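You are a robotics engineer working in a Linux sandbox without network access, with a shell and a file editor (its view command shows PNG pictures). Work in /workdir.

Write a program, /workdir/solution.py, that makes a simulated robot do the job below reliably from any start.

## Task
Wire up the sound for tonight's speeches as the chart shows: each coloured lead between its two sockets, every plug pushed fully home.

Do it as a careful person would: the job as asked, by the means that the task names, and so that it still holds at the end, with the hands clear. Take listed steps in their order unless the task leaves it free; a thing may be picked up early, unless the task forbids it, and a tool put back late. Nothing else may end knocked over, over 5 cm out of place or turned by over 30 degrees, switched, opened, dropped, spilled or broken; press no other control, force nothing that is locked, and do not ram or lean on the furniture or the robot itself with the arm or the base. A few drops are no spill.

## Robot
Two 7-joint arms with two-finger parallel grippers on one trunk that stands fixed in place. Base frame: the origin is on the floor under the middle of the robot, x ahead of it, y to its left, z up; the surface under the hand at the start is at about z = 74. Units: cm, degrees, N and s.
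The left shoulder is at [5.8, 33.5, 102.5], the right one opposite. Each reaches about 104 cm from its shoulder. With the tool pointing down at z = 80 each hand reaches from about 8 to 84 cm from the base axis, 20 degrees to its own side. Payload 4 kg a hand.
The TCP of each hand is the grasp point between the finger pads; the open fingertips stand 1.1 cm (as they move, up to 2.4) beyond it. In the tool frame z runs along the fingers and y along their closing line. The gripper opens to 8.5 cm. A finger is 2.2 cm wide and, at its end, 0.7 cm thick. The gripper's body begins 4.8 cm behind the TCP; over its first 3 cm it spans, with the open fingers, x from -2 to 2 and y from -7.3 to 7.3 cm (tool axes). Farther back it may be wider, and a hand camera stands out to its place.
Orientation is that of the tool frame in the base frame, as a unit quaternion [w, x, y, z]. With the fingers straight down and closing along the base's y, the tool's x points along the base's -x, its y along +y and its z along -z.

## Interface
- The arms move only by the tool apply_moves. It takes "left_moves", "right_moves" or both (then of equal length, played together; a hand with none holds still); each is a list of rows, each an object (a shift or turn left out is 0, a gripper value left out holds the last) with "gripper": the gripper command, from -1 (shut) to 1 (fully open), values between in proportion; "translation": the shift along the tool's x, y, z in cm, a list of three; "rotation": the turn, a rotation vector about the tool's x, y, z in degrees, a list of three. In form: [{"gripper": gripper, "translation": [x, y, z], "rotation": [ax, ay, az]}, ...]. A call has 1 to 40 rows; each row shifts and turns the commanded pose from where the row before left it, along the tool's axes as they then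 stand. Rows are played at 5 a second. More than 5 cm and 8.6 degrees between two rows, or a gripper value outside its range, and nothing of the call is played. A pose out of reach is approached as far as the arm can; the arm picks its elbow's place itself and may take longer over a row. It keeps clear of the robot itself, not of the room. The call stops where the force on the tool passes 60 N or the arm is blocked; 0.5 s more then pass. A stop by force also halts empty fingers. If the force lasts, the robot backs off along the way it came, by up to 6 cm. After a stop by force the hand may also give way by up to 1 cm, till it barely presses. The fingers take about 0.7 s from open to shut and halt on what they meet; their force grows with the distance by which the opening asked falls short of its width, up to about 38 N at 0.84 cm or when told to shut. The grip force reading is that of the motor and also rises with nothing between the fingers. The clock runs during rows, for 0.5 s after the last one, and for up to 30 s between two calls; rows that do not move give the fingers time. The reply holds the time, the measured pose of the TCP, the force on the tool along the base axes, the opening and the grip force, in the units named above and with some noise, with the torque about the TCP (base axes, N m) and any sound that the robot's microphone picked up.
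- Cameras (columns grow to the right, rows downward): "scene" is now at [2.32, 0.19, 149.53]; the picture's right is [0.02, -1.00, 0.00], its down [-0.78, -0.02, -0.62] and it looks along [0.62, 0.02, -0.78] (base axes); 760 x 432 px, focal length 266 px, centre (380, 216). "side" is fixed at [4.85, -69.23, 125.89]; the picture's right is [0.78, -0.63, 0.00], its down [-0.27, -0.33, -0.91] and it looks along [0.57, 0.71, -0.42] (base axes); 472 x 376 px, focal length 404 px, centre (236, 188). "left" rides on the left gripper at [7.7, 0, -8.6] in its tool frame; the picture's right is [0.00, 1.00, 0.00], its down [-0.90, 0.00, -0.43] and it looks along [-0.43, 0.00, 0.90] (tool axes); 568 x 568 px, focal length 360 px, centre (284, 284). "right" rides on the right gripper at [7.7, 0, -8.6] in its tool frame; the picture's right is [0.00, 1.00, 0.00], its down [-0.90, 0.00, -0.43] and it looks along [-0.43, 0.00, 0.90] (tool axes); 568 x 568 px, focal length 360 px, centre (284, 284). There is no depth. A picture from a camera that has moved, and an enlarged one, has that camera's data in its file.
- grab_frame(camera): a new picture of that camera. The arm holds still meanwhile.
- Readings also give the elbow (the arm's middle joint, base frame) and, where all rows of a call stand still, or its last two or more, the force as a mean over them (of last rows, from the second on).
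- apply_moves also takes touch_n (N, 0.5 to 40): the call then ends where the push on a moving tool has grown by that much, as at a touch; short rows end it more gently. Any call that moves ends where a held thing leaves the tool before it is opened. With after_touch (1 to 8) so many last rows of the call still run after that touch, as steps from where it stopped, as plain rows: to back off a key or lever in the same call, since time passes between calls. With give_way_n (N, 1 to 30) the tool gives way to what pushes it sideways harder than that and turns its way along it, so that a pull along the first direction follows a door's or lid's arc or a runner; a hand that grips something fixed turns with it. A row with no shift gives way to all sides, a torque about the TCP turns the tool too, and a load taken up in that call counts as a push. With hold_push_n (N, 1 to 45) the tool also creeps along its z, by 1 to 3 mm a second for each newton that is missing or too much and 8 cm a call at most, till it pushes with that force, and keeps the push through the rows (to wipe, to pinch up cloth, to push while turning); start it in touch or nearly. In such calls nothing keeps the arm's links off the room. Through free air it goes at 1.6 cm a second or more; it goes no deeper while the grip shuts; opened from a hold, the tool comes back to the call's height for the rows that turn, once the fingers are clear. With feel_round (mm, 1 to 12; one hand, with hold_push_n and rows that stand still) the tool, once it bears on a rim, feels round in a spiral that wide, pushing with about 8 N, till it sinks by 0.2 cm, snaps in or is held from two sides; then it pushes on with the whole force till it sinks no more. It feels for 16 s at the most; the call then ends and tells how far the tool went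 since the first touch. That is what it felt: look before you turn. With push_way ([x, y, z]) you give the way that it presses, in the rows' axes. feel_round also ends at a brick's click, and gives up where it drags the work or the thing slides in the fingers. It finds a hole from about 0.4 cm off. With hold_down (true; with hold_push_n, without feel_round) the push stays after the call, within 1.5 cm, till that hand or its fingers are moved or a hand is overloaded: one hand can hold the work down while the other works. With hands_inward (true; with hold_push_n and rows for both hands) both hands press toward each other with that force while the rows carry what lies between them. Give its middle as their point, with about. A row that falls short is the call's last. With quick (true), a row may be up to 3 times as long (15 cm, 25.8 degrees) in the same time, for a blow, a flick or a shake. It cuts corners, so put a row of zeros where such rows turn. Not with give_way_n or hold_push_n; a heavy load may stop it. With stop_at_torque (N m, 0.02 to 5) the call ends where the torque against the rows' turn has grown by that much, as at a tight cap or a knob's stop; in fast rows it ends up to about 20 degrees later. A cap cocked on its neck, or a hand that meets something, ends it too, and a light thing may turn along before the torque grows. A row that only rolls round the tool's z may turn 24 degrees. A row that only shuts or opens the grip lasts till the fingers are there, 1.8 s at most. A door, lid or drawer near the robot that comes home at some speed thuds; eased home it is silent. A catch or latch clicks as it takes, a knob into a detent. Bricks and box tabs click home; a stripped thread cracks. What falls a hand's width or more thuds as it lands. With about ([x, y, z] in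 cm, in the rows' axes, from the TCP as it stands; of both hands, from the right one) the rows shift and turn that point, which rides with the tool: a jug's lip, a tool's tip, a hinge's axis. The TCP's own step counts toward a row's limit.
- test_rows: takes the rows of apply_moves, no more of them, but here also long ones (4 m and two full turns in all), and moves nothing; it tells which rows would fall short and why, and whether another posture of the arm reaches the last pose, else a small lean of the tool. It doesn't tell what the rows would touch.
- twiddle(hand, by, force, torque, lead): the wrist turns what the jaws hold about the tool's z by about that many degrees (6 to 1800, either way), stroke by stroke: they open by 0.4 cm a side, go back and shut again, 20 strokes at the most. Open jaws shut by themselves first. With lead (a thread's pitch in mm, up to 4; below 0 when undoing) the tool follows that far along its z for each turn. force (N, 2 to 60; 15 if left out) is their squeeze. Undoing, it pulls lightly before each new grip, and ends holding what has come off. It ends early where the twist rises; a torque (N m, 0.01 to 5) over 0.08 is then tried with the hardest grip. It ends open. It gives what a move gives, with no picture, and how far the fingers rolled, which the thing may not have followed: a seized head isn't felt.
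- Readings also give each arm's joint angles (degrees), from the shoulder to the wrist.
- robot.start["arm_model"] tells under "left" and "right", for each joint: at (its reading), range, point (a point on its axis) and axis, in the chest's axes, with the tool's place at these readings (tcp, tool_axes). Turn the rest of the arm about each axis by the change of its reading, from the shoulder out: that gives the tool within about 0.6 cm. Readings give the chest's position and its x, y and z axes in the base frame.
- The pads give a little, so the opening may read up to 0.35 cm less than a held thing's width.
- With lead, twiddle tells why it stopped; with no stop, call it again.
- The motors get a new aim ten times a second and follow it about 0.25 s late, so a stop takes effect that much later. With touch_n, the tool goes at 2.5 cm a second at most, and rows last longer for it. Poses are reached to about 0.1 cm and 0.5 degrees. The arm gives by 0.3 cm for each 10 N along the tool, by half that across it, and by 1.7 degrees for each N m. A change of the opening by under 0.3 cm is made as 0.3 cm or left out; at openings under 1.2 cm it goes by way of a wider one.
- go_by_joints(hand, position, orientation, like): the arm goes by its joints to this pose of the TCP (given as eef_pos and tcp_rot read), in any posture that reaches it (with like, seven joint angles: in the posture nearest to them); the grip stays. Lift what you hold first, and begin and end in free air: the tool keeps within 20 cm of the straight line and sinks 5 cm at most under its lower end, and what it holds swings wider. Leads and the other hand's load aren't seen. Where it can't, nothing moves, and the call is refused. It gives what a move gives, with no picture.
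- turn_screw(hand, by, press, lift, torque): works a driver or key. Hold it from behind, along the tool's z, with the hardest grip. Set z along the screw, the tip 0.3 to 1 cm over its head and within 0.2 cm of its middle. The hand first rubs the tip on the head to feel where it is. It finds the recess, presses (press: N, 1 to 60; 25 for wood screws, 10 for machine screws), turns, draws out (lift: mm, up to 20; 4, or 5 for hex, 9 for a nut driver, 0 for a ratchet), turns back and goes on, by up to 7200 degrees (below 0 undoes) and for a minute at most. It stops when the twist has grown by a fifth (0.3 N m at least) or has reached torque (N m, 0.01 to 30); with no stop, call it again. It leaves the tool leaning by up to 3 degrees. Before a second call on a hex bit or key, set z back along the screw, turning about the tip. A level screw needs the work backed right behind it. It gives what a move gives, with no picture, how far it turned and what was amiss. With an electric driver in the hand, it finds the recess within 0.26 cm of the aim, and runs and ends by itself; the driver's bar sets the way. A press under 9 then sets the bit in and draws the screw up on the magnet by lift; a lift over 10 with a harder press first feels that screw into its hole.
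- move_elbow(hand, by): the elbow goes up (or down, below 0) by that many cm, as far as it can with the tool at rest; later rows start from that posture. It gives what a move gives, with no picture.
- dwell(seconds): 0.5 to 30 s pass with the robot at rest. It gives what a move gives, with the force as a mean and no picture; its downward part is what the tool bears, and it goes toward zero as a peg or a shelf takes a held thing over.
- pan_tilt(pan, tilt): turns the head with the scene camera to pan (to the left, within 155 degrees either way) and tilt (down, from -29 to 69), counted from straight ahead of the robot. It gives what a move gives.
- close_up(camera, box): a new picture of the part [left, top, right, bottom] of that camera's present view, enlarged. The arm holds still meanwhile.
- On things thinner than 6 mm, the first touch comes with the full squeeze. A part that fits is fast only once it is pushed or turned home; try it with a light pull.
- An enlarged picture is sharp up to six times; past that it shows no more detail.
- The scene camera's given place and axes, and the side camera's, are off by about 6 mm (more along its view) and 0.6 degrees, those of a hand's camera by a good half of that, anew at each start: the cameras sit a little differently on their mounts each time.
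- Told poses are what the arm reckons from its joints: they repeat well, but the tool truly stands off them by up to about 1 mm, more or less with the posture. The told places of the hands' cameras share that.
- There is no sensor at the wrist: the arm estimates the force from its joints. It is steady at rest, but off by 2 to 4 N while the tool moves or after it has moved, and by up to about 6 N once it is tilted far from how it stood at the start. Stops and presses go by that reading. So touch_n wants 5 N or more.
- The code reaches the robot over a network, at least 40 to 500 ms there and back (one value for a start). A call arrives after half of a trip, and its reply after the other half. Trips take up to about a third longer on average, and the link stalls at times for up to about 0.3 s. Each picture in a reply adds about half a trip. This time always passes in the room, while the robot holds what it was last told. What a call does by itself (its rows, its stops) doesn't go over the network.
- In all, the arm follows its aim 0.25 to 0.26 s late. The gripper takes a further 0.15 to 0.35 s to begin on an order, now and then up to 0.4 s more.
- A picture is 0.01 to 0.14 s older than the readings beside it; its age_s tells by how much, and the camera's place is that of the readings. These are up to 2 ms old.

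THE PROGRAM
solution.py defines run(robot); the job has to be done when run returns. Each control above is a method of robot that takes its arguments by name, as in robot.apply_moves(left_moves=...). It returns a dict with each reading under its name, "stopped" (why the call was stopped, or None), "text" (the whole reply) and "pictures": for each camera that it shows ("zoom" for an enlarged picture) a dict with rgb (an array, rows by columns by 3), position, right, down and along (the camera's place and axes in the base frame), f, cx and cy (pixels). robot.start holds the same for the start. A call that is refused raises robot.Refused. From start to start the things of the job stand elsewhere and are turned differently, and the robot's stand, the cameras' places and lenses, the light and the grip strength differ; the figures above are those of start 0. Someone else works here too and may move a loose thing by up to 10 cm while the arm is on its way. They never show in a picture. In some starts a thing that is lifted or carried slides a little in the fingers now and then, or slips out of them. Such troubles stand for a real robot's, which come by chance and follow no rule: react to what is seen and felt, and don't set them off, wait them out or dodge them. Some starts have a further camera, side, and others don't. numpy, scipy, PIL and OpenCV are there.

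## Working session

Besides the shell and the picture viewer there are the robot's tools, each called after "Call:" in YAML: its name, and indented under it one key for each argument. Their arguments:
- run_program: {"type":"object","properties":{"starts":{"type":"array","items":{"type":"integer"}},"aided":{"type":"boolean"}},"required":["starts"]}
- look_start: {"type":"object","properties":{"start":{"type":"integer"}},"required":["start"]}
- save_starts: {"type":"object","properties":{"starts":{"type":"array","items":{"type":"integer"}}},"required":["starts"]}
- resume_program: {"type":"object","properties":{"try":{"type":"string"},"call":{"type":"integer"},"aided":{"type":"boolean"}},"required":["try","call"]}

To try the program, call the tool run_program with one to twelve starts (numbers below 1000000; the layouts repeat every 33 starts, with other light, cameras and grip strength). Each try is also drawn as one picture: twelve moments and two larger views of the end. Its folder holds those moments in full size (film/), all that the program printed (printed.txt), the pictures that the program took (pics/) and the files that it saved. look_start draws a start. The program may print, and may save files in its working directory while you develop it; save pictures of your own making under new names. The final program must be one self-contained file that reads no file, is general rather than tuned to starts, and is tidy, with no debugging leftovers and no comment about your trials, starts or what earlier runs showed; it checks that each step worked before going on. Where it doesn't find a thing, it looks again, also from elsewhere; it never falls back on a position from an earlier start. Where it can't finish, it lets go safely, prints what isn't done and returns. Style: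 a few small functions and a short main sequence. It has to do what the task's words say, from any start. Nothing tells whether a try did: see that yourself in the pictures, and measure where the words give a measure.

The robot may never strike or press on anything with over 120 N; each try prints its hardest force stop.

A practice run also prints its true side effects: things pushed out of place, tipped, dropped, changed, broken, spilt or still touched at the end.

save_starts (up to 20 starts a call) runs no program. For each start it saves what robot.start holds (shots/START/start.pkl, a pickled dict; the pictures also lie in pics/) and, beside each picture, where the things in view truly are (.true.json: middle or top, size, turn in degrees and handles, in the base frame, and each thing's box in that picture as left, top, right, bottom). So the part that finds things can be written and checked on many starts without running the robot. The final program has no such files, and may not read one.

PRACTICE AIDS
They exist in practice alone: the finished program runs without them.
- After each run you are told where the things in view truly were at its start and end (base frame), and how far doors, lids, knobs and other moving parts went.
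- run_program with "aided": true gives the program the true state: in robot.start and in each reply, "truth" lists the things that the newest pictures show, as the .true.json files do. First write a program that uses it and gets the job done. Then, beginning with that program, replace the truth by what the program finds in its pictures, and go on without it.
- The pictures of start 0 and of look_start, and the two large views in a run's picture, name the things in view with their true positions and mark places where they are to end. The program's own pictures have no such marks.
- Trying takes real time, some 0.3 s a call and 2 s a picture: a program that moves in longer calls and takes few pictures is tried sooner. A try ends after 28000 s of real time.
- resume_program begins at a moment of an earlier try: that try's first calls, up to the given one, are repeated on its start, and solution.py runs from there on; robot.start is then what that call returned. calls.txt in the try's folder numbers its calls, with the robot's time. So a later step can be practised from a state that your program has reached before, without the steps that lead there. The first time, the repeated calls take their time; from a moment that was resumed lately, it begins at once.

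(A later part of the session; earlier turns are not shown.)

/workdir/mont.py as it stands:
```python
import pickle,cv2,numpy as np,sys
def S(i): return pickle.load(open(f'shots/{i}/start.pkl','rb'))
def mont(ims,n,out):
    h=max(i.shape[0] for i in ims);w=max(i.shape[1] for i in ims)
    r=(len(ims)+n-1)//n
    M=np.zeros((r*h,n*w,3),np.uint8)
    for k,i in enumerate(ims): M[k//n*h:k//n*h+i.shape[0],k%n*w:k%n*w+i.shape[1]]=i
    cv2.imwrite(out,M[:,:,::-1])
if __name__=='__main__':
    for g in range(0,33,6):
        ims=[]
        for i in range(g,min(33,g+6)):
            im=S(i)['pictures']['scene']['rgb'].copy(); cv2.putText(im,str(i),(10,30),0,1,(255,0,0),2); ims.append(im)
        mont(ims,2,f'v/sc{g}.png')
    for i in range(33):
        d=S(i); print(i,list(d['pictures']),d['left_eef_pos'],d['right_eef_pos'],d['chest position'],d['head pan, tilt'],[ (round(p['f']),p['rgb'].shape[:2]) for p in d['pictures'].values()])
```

View /workdir/v/top0.png

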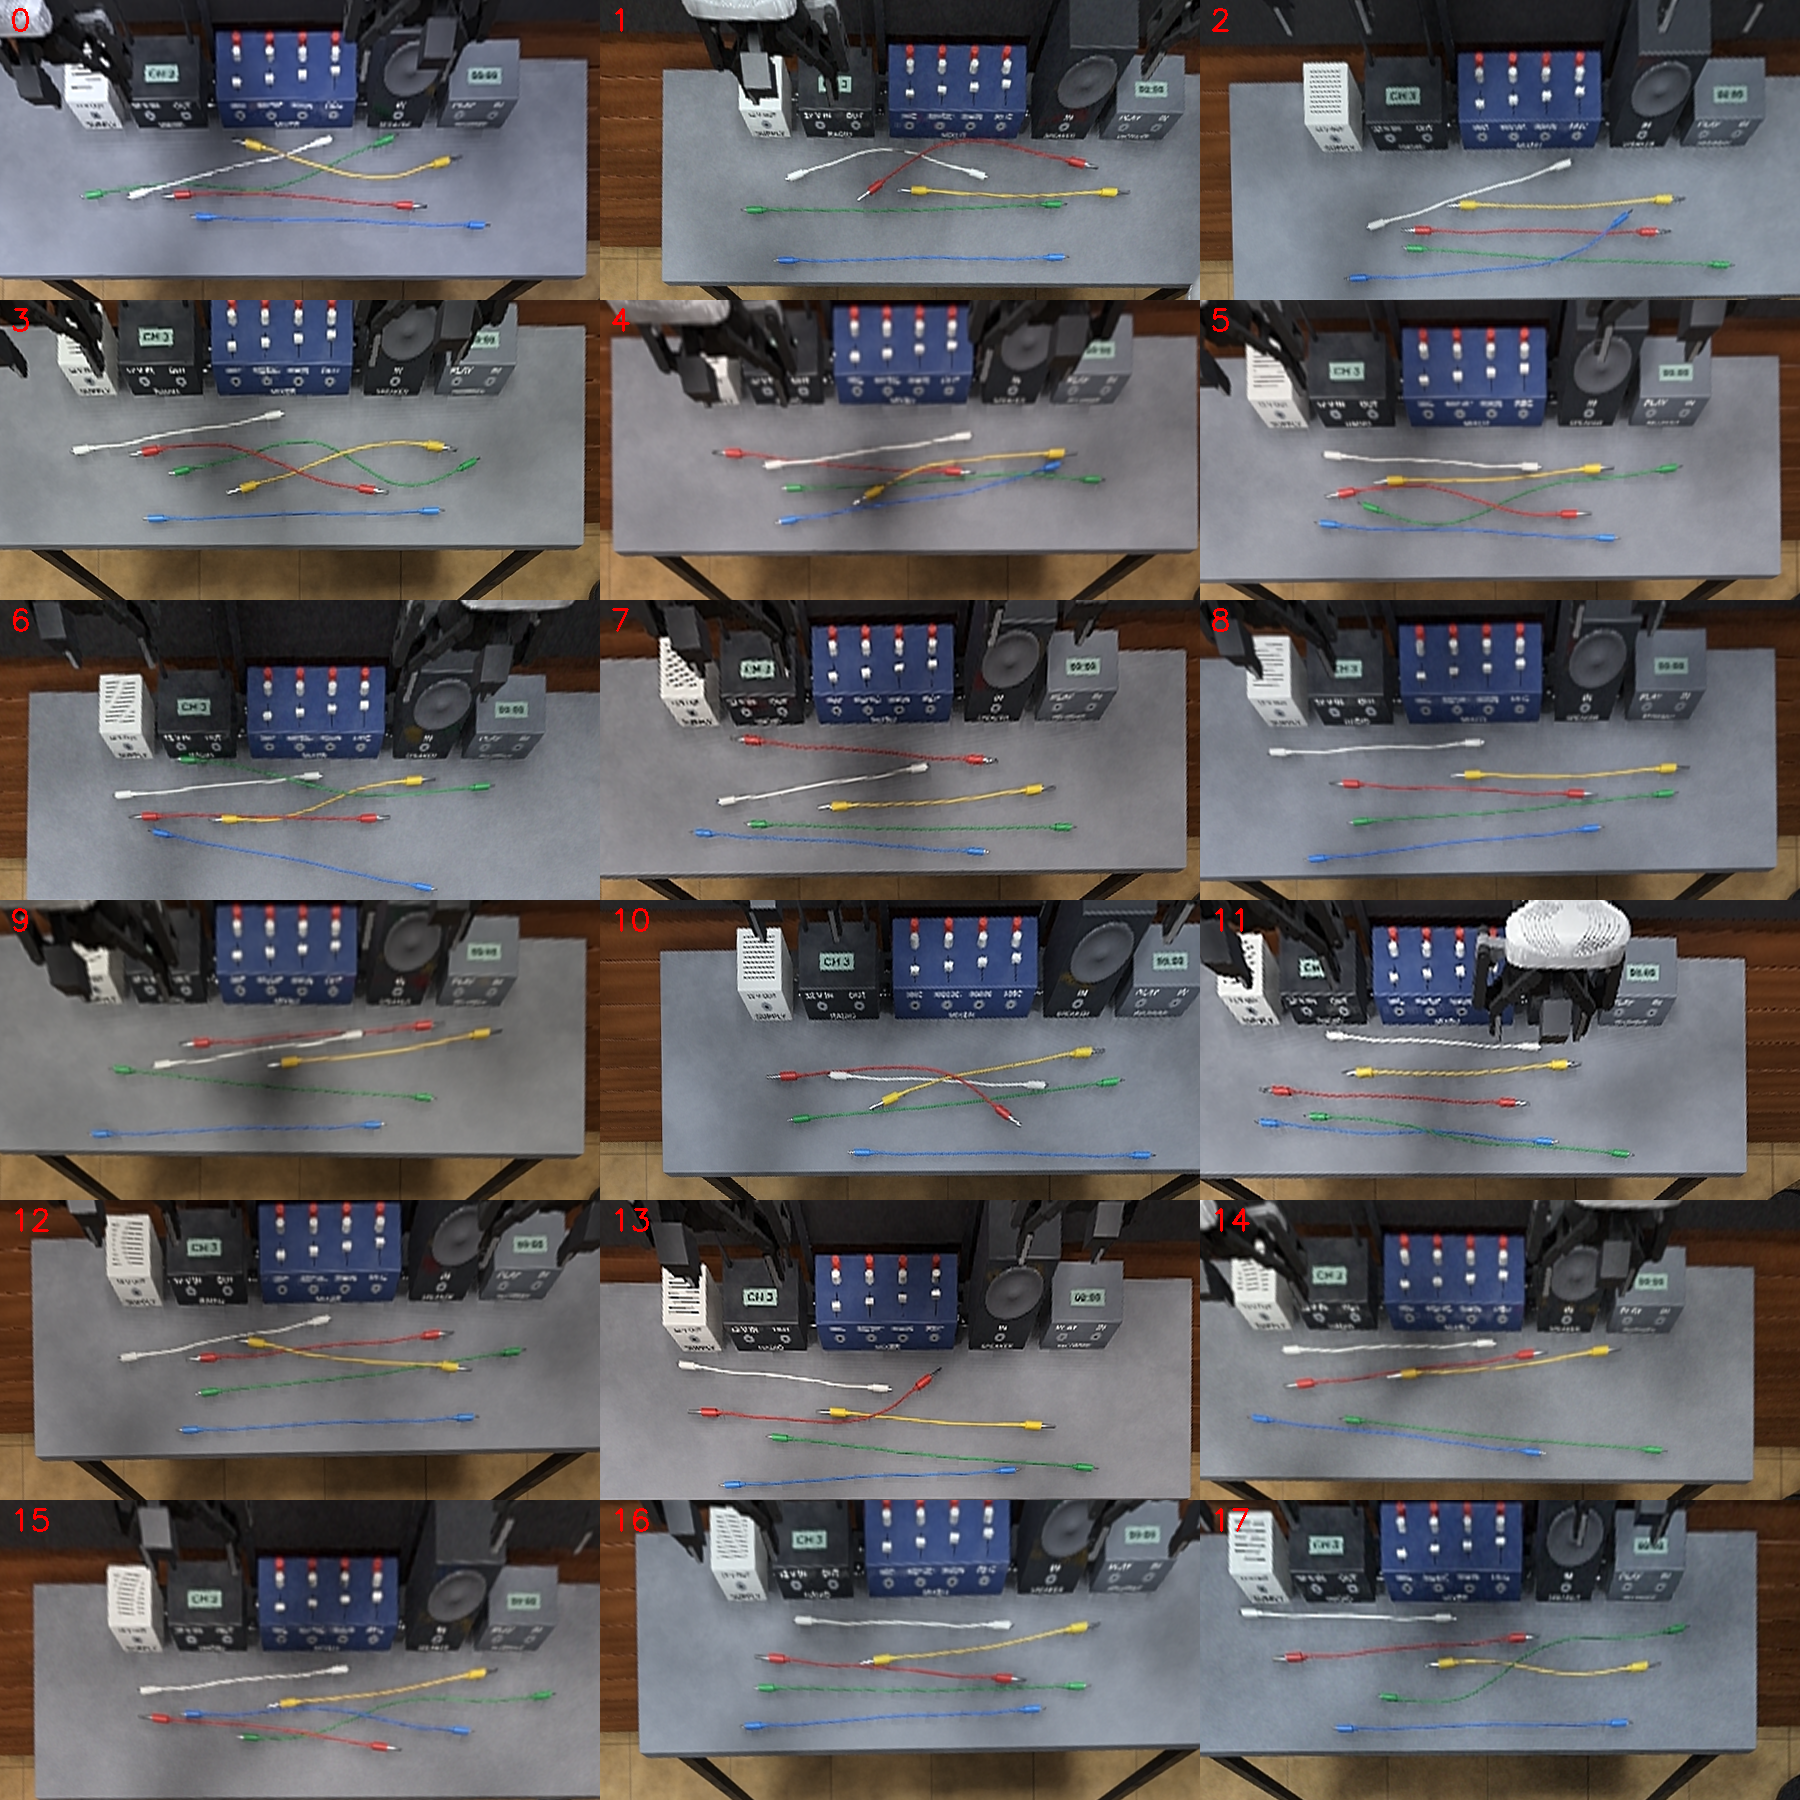

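View /workdir/v/top1.png

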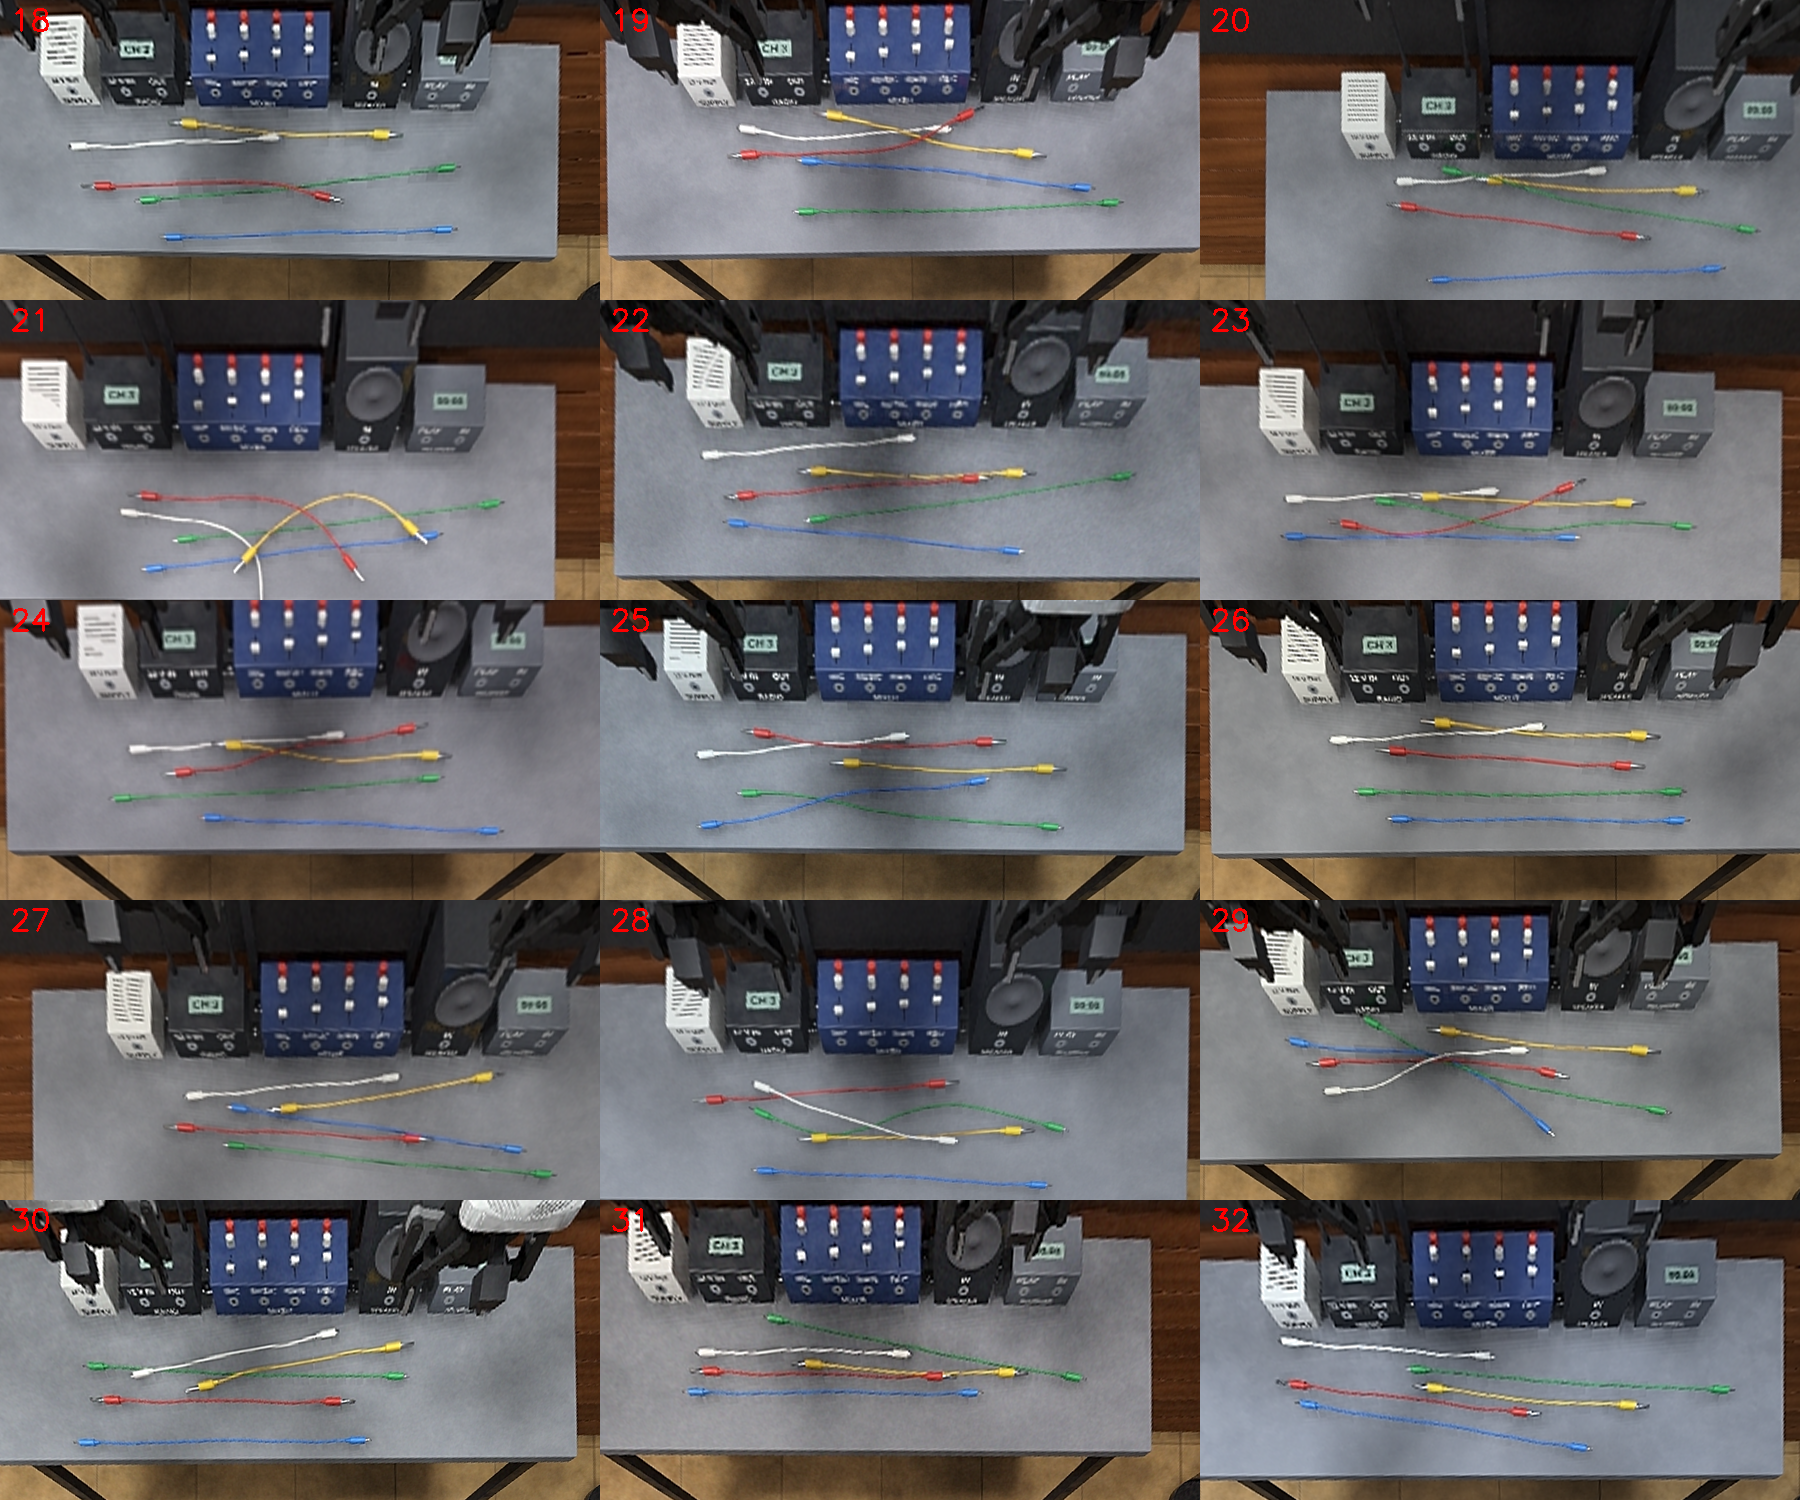

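View /workdir/v/side.png

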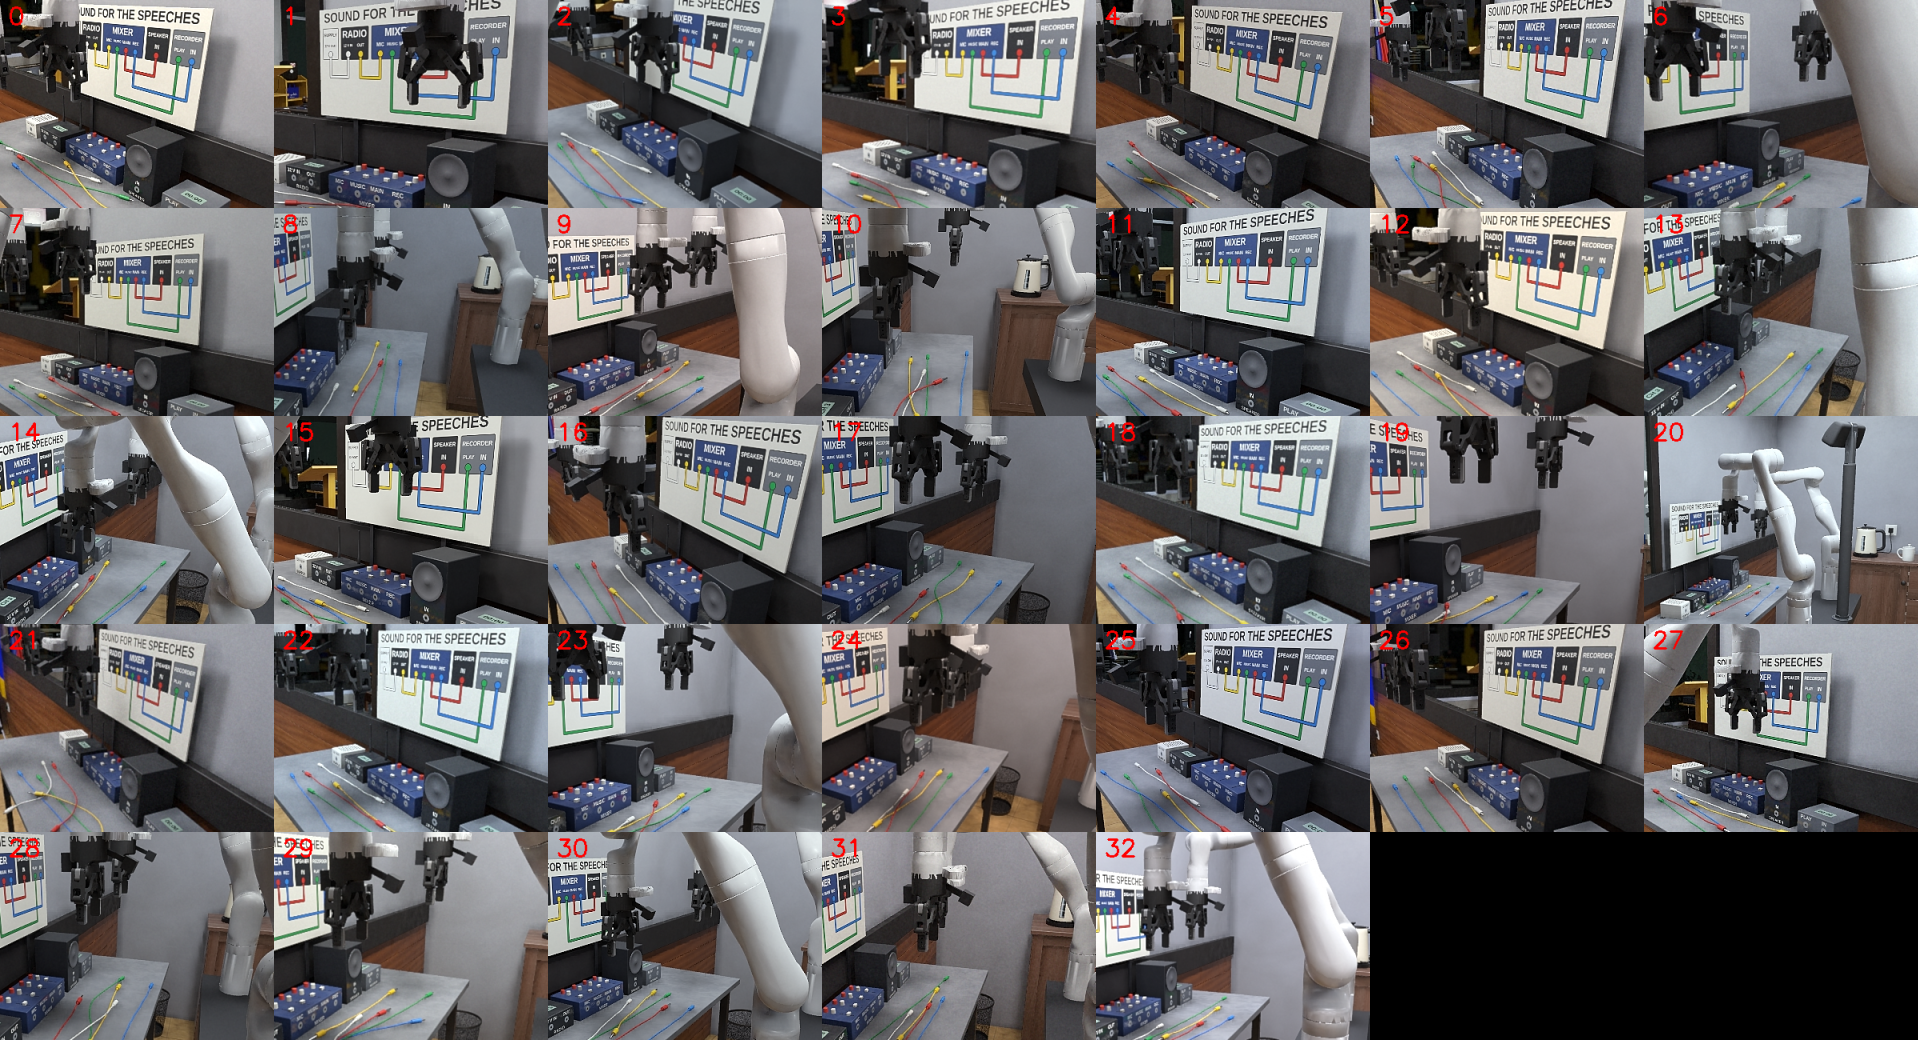

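```bash
cd /workdir; cat > solution.py <<'E'
import numpy as np, time, pickle
from scipy.spatial.transform import Rotation as Rot
def pose(r,h):
    q=r[h+'_tcp_rot']; return np.array(r[h+'_eef_pos'],float), Rot.from_quat([q[1],q[2],q[3],q[0]]).as_matrix()
def rows(p,R,p1,R1,g=None,step=4.5,ang=8):
    rv=Rot.from_matrix(R.T@R1).as_rotvec()
    n=max(1,int(np.ceil(max(np.linalg.norm(p1-p)/step,np.degrees(np.linalg.norm(rv))/ang))))
    out=[]
    for i in range(n):
        Ri=R@Rot.from_rotvec(rv*i/n).as_matrix()
        row=dict(translation=(Ri.T@(p1-p)/n).tolist(),rotation=np.degrees(rv/n).tolist())
        if g is not None: row['gripper']=g
        out.append(row)
    return out
DOWN=np.diag([-1.,1,-1])
def ori(yaw,tilt): return Rot.from_euler('yz',[-tilt,yaw],degrees=True).as_matrix()@DOWN
def run(robot):
    r=robot.start
    def go(h,p,R,g=None):
        nonlocal r
        t=time.time()
        r=robot.apply_moves(**{h+'_moves':rows(*pose(r,h),np.array(p,float),R,g)})
        print(h,p,r[h+'_eef_pos'],np.degrees(Rot.from_matrix(R.T@pose(r,h)[1]).as_rotvec()).round(2),r['clock'],list(r.get('pictures',{})),time.time()-t)
    print([a for a in dir(robot) if not a.startswith('_')])
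    go('left',[40,45,105],ori(0,0)); print(r['text']); print(list(r))
    go('right',[40,-45,105],ori(0,0))
    x=robot.pan_tilt(pan=0,tilt=45); print(list(x['pictures']))
    x=robot.grab_frame(camera='scene'); print(x['text'],list(x))
    x=robot.close_up(camera='scene',box=[250,60,510,200]); print({a:(b.shape if a=='rgb' else b) for a,b in x['pictures']['zoom'].items()})
    x=robot.close_up(camera='scene',box=[230,170,530,320]); print({a:(b.shape if a=='rgb' else b) for a,b in x['pictures']['zoom'].items()})
    go('left',[56,22,82],ori(0,25),-0.2)
    robot.grab_frame(camera='left')
    x=robot.close_up(camera='left',box=[184,184,384,384]); print({a:(b.shape if a=='rgb' else b) for a,b in x['pictures']['zoom'].items()})
    robot.grab_frame(camera='side')
    go('left',[51,30,81],ori(90,25),-0.2)
    robot.grab_frame(camera='left')
    robot.grab_frame(camera='scene')
    print(r['text'])
    go('left',[40,45,105],ori(0,0))
    go('right',[55,-20,84],ori(0,25),1)
    robot.grab_frame(camera='right')
    x=robot.grab_frame(camera='side')
    print(x.get('truth'))
E
```

```text
(no output)
```

Call:
run_program:
  starts: [0]
  aided: true

```text
start 0: the program ran to its end; ended at 23 s after 17 calls; force stops 0; side effects: none; picture: runs/003_start0/film.png
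truly, at the start (base frame, cm): white lead middle [56.3, 14.9, 74.4]; white plug middle [51.0, 33.5, 74.6], turned -161.0 degrees; white plug middle [61.4, -3.6, 74.6], turned 16.0 degrees; yellow lead middle [56.3, -8.4, 74.5]; yellow plug middle [60.9, 11.2, 74.7], turned 166.0 degrees; yellow plug middle [57.4, -28.1, 74.7], turned 15.0 degrees; red lead middle [50.5, 2.2, 74.3]; red plug middle [50.7, 25.5, 74.7], turned 5.0 degrees; red plug middle [48.6, -21.0, 74.7], turned 176.0 degrees; green lead middle [54.2, 12.5, 74.2]; green plug middle [50.9, 42.5, 74.6], turned 12.0 degrees; green plug middle [61.8, -16.4, 74.6], turned -160.0 degrees; blue lead middle [45.7, -7.1, 74.3]; blue plug middle [46.4, 20.4, 74.6], turned 178.0 degrees; blue plug middle [44.8, -34.5, 74.6], turned -1.0 degrees
truly, at the end (base frame, cm): white lead middle [56.3, 14.9, 74.4]; white plug middle [51.0, 33.5, 74.6], turned -161.0 degrees; white plug middle [61.4, -3.6, 74.6], turned 16.0 degrees; yellow lead middle [56.3, -8.4, 74.5]; yellow plug middle [60.9, 11.2, 74.7], turned 166.0 degrees; yellow plug middle [57.4, -28.1, 74.7], turned 15.0 degrees; red lead middle [50.5, 2.2, 74.3]; red plug middle [50.7, 25.5, 74.7], turned 5.0 degrees; red plug middle [48.6, -21.0, 74.7], turned 176.0 degrees; green lead middle [54.2, 12.5, 74.2]; green plug middle [50.9, 42.5, 74.6], turned 12.0 degrees; green plug middle [61.8, -16.4, 74.6], turned -160.0 degrees; blue lead middle [45.7, -7.1, 74.3]; blue plug middle [46.4, 20.4, 74.6], turned 178.0 degrees; blue plug middle [44.8, -34.5, 74.6], turned -1.0 degrees
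 allow a turn about the tool's z of: [150.0, -310.0]
chest position: [-0.01, 0.01, 102.49]
chest axes: [[1.0, 0.0, 0.0], [0.0, 1.0, 0.0], [0.0, 0.0, 1.0]]
head pan, tilt: [0.1, 45.0]
left [40, 45, 105] [40.07, 45.03, 105.1] [-0.11 -0.11  0.  ] 19.2 [] 2.278221368789673
right [55, -20, 84] [54.88, -19.99, 83.97] [ 0.22  0.29 -0.05] 21.7 [] 1.6447830200195312
[{'name': 'white lead', 'centre': [56.3, 14.9, 74.4], 'corners': [[51.7, 31.3, 74.6], [51.7, 31.3, 74.6], [60.8, -1.5, 74.6], [60.8, -1.5, 74.6]], 'top_z': 74.6}, {'name': 'white plug', 'centre': [51.0, 33.5, 74.6], 'size': [1.2, 1.2, 5.0], 'yaw': -161.0, 'tilt': 90, 'foot_top_z': [73.8, 75.4]}, {'name': 'white plug', 'centre': [61.4, -3.6, 74.6], 'size': [1.2, 1.2, 5.0], 'yaw': 16.0, 'tilt': 90, 'foot_top_z': [73.8, 75.5]}, {'name': 'yellow lead', 'centre': [56.3, -8.4, 74.5], 'corners': [[60.1, 8.0, 74.7], [56.6, -24.9, 74.7], [56.6, -24.9, 74.7], [60.1, 8.0, 74.7]], 'top_z': 74.7}, {'name': 'yellow plug', 'centre': [60.9, 11.2, 74.7], 'size': [1.4, 1.4, 7.0], 'yaw': 166.0, 'tilt': 90, 'foot_top_z': [73.9, 75.5]}, {'name': 'yellow plug', 'centre': [57.4, -28.1, 74.7], 'size': [1.4, 1.4, 7.0], 'yaw': 15.0, 'tilt': 90, 'foot_top_z': [73.9, 75.5]}, {'name': 'red lead', 'centre': [50.5, 2.2, 74.3], 'corners': [[51.0, 22.2, 74.7], [48.8, -17.7, 74.7], [48.8, -17.7, 74.7], [51.0, 22.2, 74.7]], 'top_z': 74.7}, {'name': 'red plug', 'centre': [50.7, 25.5, 74.7], 'size': [1.4, 1.4, 7.0], 'yaw': 5.0, 'tilt': 90, 'foot_top_z': [73.9, 75.5]}, {'name': 'red plug', 'centre': [48.6, -21.0, 74.7], 'size': [1.4, 1.4, 7.0], 'yaw': 176.0, 'tilt': 90, 'foot_top_z': [73.9, 75.5]}, {'name': 'green lead', 'centre': [54.2, 12.5, 74.2], 'corners': [[51.4, 40.0, 74.6], [51.4, 40.0, 74.6], [60.9, -14.0, 74.6], [60.9, -14.0, 74.6]], 'top_z': 74.6},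 {'name': 'green plug', 'centre': [50.9, 42.5, 74.6], 'size': [1.2, 1.2, 5.4], 'yaw': 12.0, 'tilt': 90, 'foot_top_z': [73.9, 75.3]}, {'name': 'green plug', 'centre': [61.8, -16.4, 74.6], 'size': [1.2, 1.2, 5.4], 'yaw': -160.0, 'tilt': 90, 'foot_top_z': [73.9, 75.3]}, {'name': 'blue lead', 'centre': [45.7, -7.1, 74.3], 'corners': [[46.4, 17.9, 74.6], [44.8, -32.0, 74.6], [44.8, -32.0, 74.6], [46.4, 17.9, 74.6]], 'top_z': 74.6}, {'name': 'blue plug', 'centre': [46.4, 20.4, 74.6], 'size': [1.2, 1.2, 5.4], 'yaw': 178.0, 'tilt': 90, 'foot_top_z': [73.9, 75.3]}, {'name': 'blue plug', 'centre': [44.8, -34.5, 74.6], 'size': [1.2, 1.2, 5.4], 'yaw': -1.0, 'tilt': 90, 'foot_top_z': [73.9, 75.3]}]
```

```bash
cd /workdir; ls -R runs/003_start0; cut -c1-700 runs/003_start0/printed.txt | head -90; cat runs/003_start0/calls.txt | cut -c1-200
```

```text
runs/003_start0:
calls.txt
film
film.png
pics
printed.txt
solution.py

runs/003_start0/film:
00_0s.png
01_6s.png
02_6s.png
03_6s.png
04_6s.png
05_11s.png
06_11s.png
07_16s.png
08_16s.png
09_22s.png
10_22s.png
11_23s.png

runs/003_start0/pics:
000_left.json
000_left.png
000_right.json
000_right.png
000_scene.json
000_scene.png
000_side.json
000_side.png
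005_scene.json
005_scene.png
006_zoom.json
006_zoom.png
007_zoom.json
007_zoom.png
009_left.json
009_left.png
010_zoom.json
010_zoom.png
011_side.json
011_side.png
014_left.json
014_left.png
015_scene.json
015_scene.png
019_right.json
019_right.png
020_side.json
020_side.png
['Refused', 'start']
left [40, 45, 105] [40.01, 44.98, 105.1] [ 0.11 -0.23  0.11] 1.8 [] 1.2824993133544922
clock: 1.8
left_eef_pos: [40.01, 44.98, 105.1]
left_tcp_rot: [0.002, 0.001, 1.0, -0.001]
left_wrist_force: [0.0, -0.8, -0.5]
left_ft_torque: [0.0, 0.04, 0.13]
left_finger_gap: 8.51
left_finger_force: 0.2
left_joint angles: [-74.6, 22.3, -75.9, 95.8, 21.9, 79.1, 175.5]
left_elbow: [9.1, 48.09, 141.6]
right_eef_pos: [44.74, -11.03, 107.1]
right_tcp_rot: [0.001, 0.0, 1.0, 0.001]
right_wrist_force: [0.5, -0.3, -0.2]
right_ft_torque: [0.24, 0.05, -0.02]
right_finger_gap: 8.51
right_finger_force: 0.1
right_joint angles: [10.1, 20.9, -28.6, 78.8, 9.9, 82.6, 141.6]
right_elbow: [20.6, -31.0, 141.9]
left joints allow a turn about the tool's z of: [40.0, -360.0]
chest position: [0.0, 0.01, 102.49]
chest axes: [[1.0, 0.0001, -0.0001], [-0.0001, 1.0, 0.0], [0.0001, 0.0, 1.0]]
head pan, tilt: [1.4, 51.5]
['stopped', 'text', 'clock', 'left_eef_pos', 'left_tcp_rot', 'left_wrist_force', 'left_ft_torque', 'left_finger_gap', 'left_finger_force', 'left_joint angles', 'left_elbow', 'right_eef_pos', 'right_tcp_rot', 'right_wrist_force', 'right_ft_torque', 'right_finger_gap', 'right_finger_force', 'right_joint angles', 'right_elbow', "left joints allow a turn about the tool's z of", 'chest position', 'chest axes', 'head pan, tilt', 'truth', 'pictures']
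right [40, -45, 105] [40.01, -45.0, 105.08] [-0.34 -0.34  0.  ] 4.6 [] 1.9281909465789795
[]
taken ['stopped', 'text', 'taken', 'truth', 'pictures']
{'position': array([2.9500e+00, 1.0000e-02, 1.5047e+02]), 'right': array([ 0.0016, -1.    ,  0.    ]), 'down': array([-0.7071, -0.0011, -0.7071]), 'along': array([ 0.7071,  0.0011, -0.7071]), 'f': 776.8, 'cx': 380.0, 'cy': 467.4, 'age_s': 0.026, 'rgb': (432, 760, 3)}
{'position': array([2.9500e+00, 1.0000e-02, 1.5047e+02]), 'right': array([ 0.0016, -1.    ,  0.    ]), 'down': array([-0.7071, -0.0011, -0.7071]), 'along': array([ 0.7071,  0.0011, -0.7071]), 'f': 673.2, 'cx': 380.0, 'cy': 142.5, 'age_s': 0.032, 'rgb': (432, 760, 3)}
left [56, 22, 82] [56.09, 22.08, 81.87] [-0.16 -0.07 -0.2 ] 10.4 [] 2.1589627265930176
{'position': array([45.53, 22.07, 86.33]), 'right': array([-0.0036,  1.    ,  0.0018]), 'down': array([0.6332, 0.0009, 0.7741]), 'along': array([ 0.7741,  0.004 , -0.6332]), 'f': 1023.5, 'cx': 284.0, 'cy': 284.0, 'age_s': 0.043, 'rgb': (568, 568, 3)}
left [51, 30, 81] [50.94, 29.93, 80.97] [0.1  0.09 0.06] 15.3 [] 2.591559886932373
clock: 15.3
left_eef_pos: [50.94, 29.93, 80.97]
left_tcp_rot: [0.153, -0.69, 0.691, 0.152]
left_wrist_force: [0.7, -1.1, 1.1]
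left_ft_torque: [0.12, 0.09, 0.22]
left_finger_gap: 3.43
left_finger_force: 0.1
left_joint angles: [8.0, 43.8, -18.1, 99.1, 43.2, 57.7, 37.8]
left_elbow: [34.8, 29.49, 133.0]
right_eef_pos: [40.03, -45.09, 105.03]
right_tcp_rot: [0.001, 0.0, 1.0, 0.001]
right_wrist_force: [-0.3, 1.1, 0.2]
right_ft_torque: [0.01, -0.09, -0.04]
right_finger_gap: 8.51
right_finger_force: 0.1
right_joint angles: [-74.6, 22.5, -76.0, 95.8, 22.1, 79.1, 175.4]
right_elbow: [9.19, -48.3, 141.61]
left joints allow a turn about the tool's z of: [150.0, -310.0]
chest position: [-0.01, 0.01, 102.49]
chest axes: [[1.0, 0.0, 0.0], [0.0, 1.0, 0.0], [0.0, 0.0, 1.0]]
head pan, tilt: [0.1, 45.0]
left [40, 45, 105] [40.07, 45.03, 105.1] [-0.11 -0.11  0.  ] 19.2 [] 2.278221368789673
right [55, -20, 84] [54.88, -19.99, 83.97] [ 0.22  0.29 -0.05] 21.7 [] 1.6447830200195312
[{'name': 'white lead', 'centre': [56.3, 14.9, 74.4], 'corners': [[51.7, 31.3, 74.6], [51.7, 31.3, 74.6], [60.8, -1.5, 74.6], [60.8, -1.5, 74.6]], 'top_z': 74.6}, {'name': 'white plug', 'centre': [51.0, 33.5, 74.6], 'size': [1.2, 1.2, 5.0], 'yaw': -161.0, 'tilt': 90, 'foot_top_z': [73.8, 75.4]}, {'name': 'white plug', 'centre': [61.4, -3.6, 74.6], 'size': [1.2, 1.2, 5.0], 'yaw': 16.0, 'tilt': 90, 'foot_top_z': [73.8, 75.5]}, {'name': 'yellow lead', 'centre': [56.3, -8.4, 74.5], 'corners': [[60.1, 8.0, 74.7], [56.6, -24.9, 74.7], [56.6, -24.9, 74.7], [60.1, 8.0, 74.7]], 'top_z': 74.7}, {'name': 'yellow plug', 'centre': [60.9, 11.2, 74.7], 'size': [1.4, 1.4, 7.0], 'yaw': 166.0, 'tilt': 90, 'fo
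1 1.8 s apply_moves
2 4.6 s apply_moves
3 6.0 s pan_tilt
4 6.2 s grab_frame
5 6.6 s close_up
6 6.9 s close_up
7 10.4 s apply_moves
8 10.7 s grab_frame
9 11.0 s close_up
10 11.3 s grab_frame
11 15.3 s apply_moves
12 15.5 s grab_frame
13 15.9 s grab_frame
14 19.2 s apply_moves
15 21.7 s apply_moves
16 21.9 s grab_frame
17 22.4 s grab_frame
```

View /workdir/runs/003_start0/film.png

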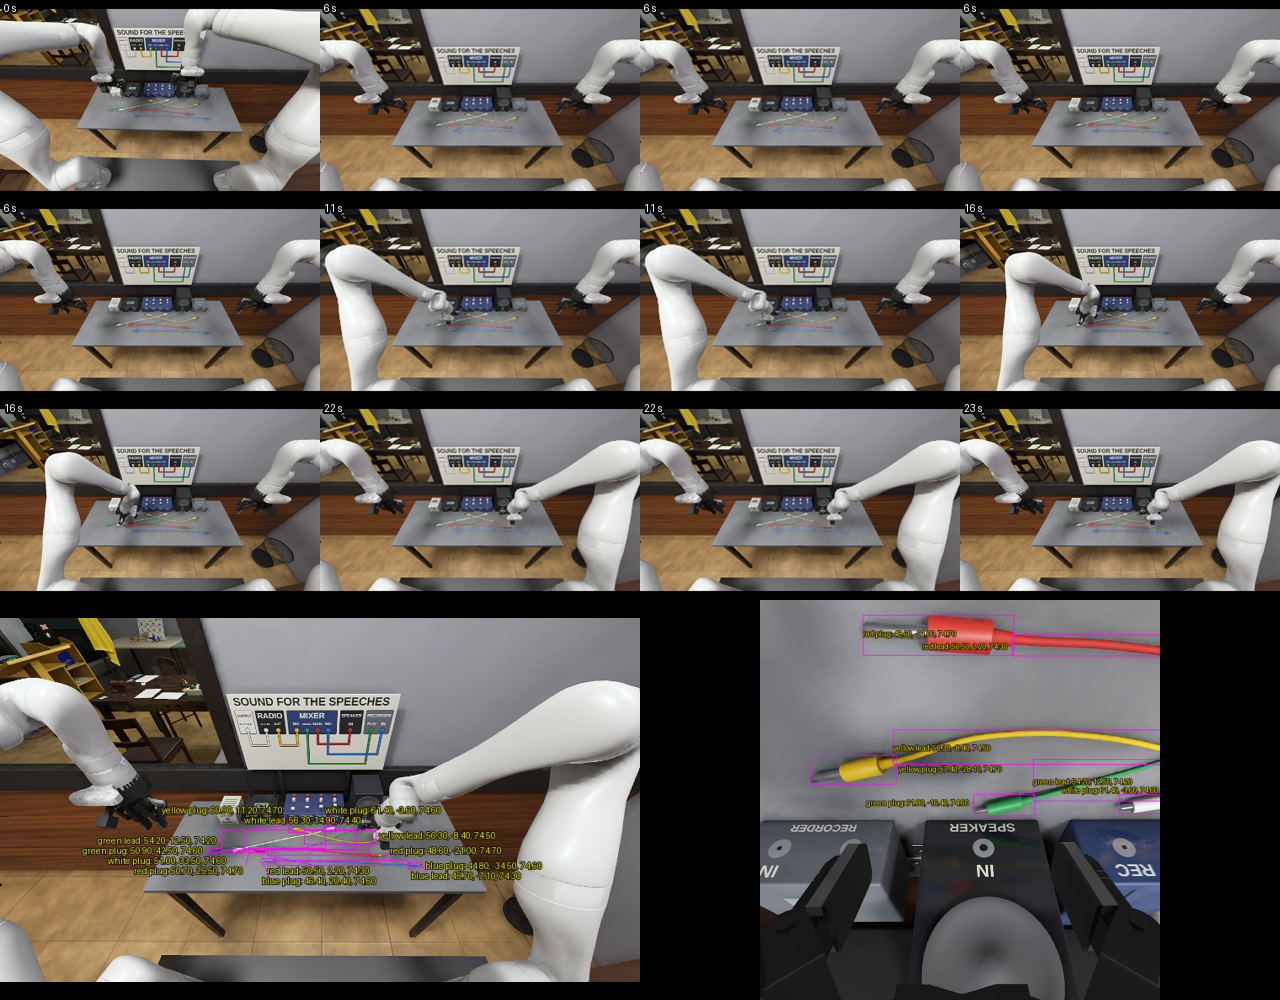

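```bash
cd /workdir; cat > m.py <<'E'
import sys,cv2
from mont import mont
# m.py out ncols scale files...
out,n,s=sys.argv[1],int(sys.argv[2]),float(sys.argv[3])
ims=[]
for f in sys.argv[4:]:
    im=cv2.imread(f)[:,:,::-1].copy()
    if s!=1: im=cv2.resize(im,None,fx=s,fy=s,interpolation=cv2.INTER_AREA if s<1 else cv2.INTER_CUBIC)
    cv2.putText(im,f.split('/')[-1][:-4],(3,12),0,.45,(255,0,255),1); ims.append(im)
mont(ims,n,'v/'+out+'.png')
E
p=runs/003_start0/pics; python3 m.py a 2 1 $p/006_zoom.png $p/007_zoom.png $p/009_left.png $p/010_zoom.png $p/014_left.png $p/020_side.png
```

```text
(no output)
```

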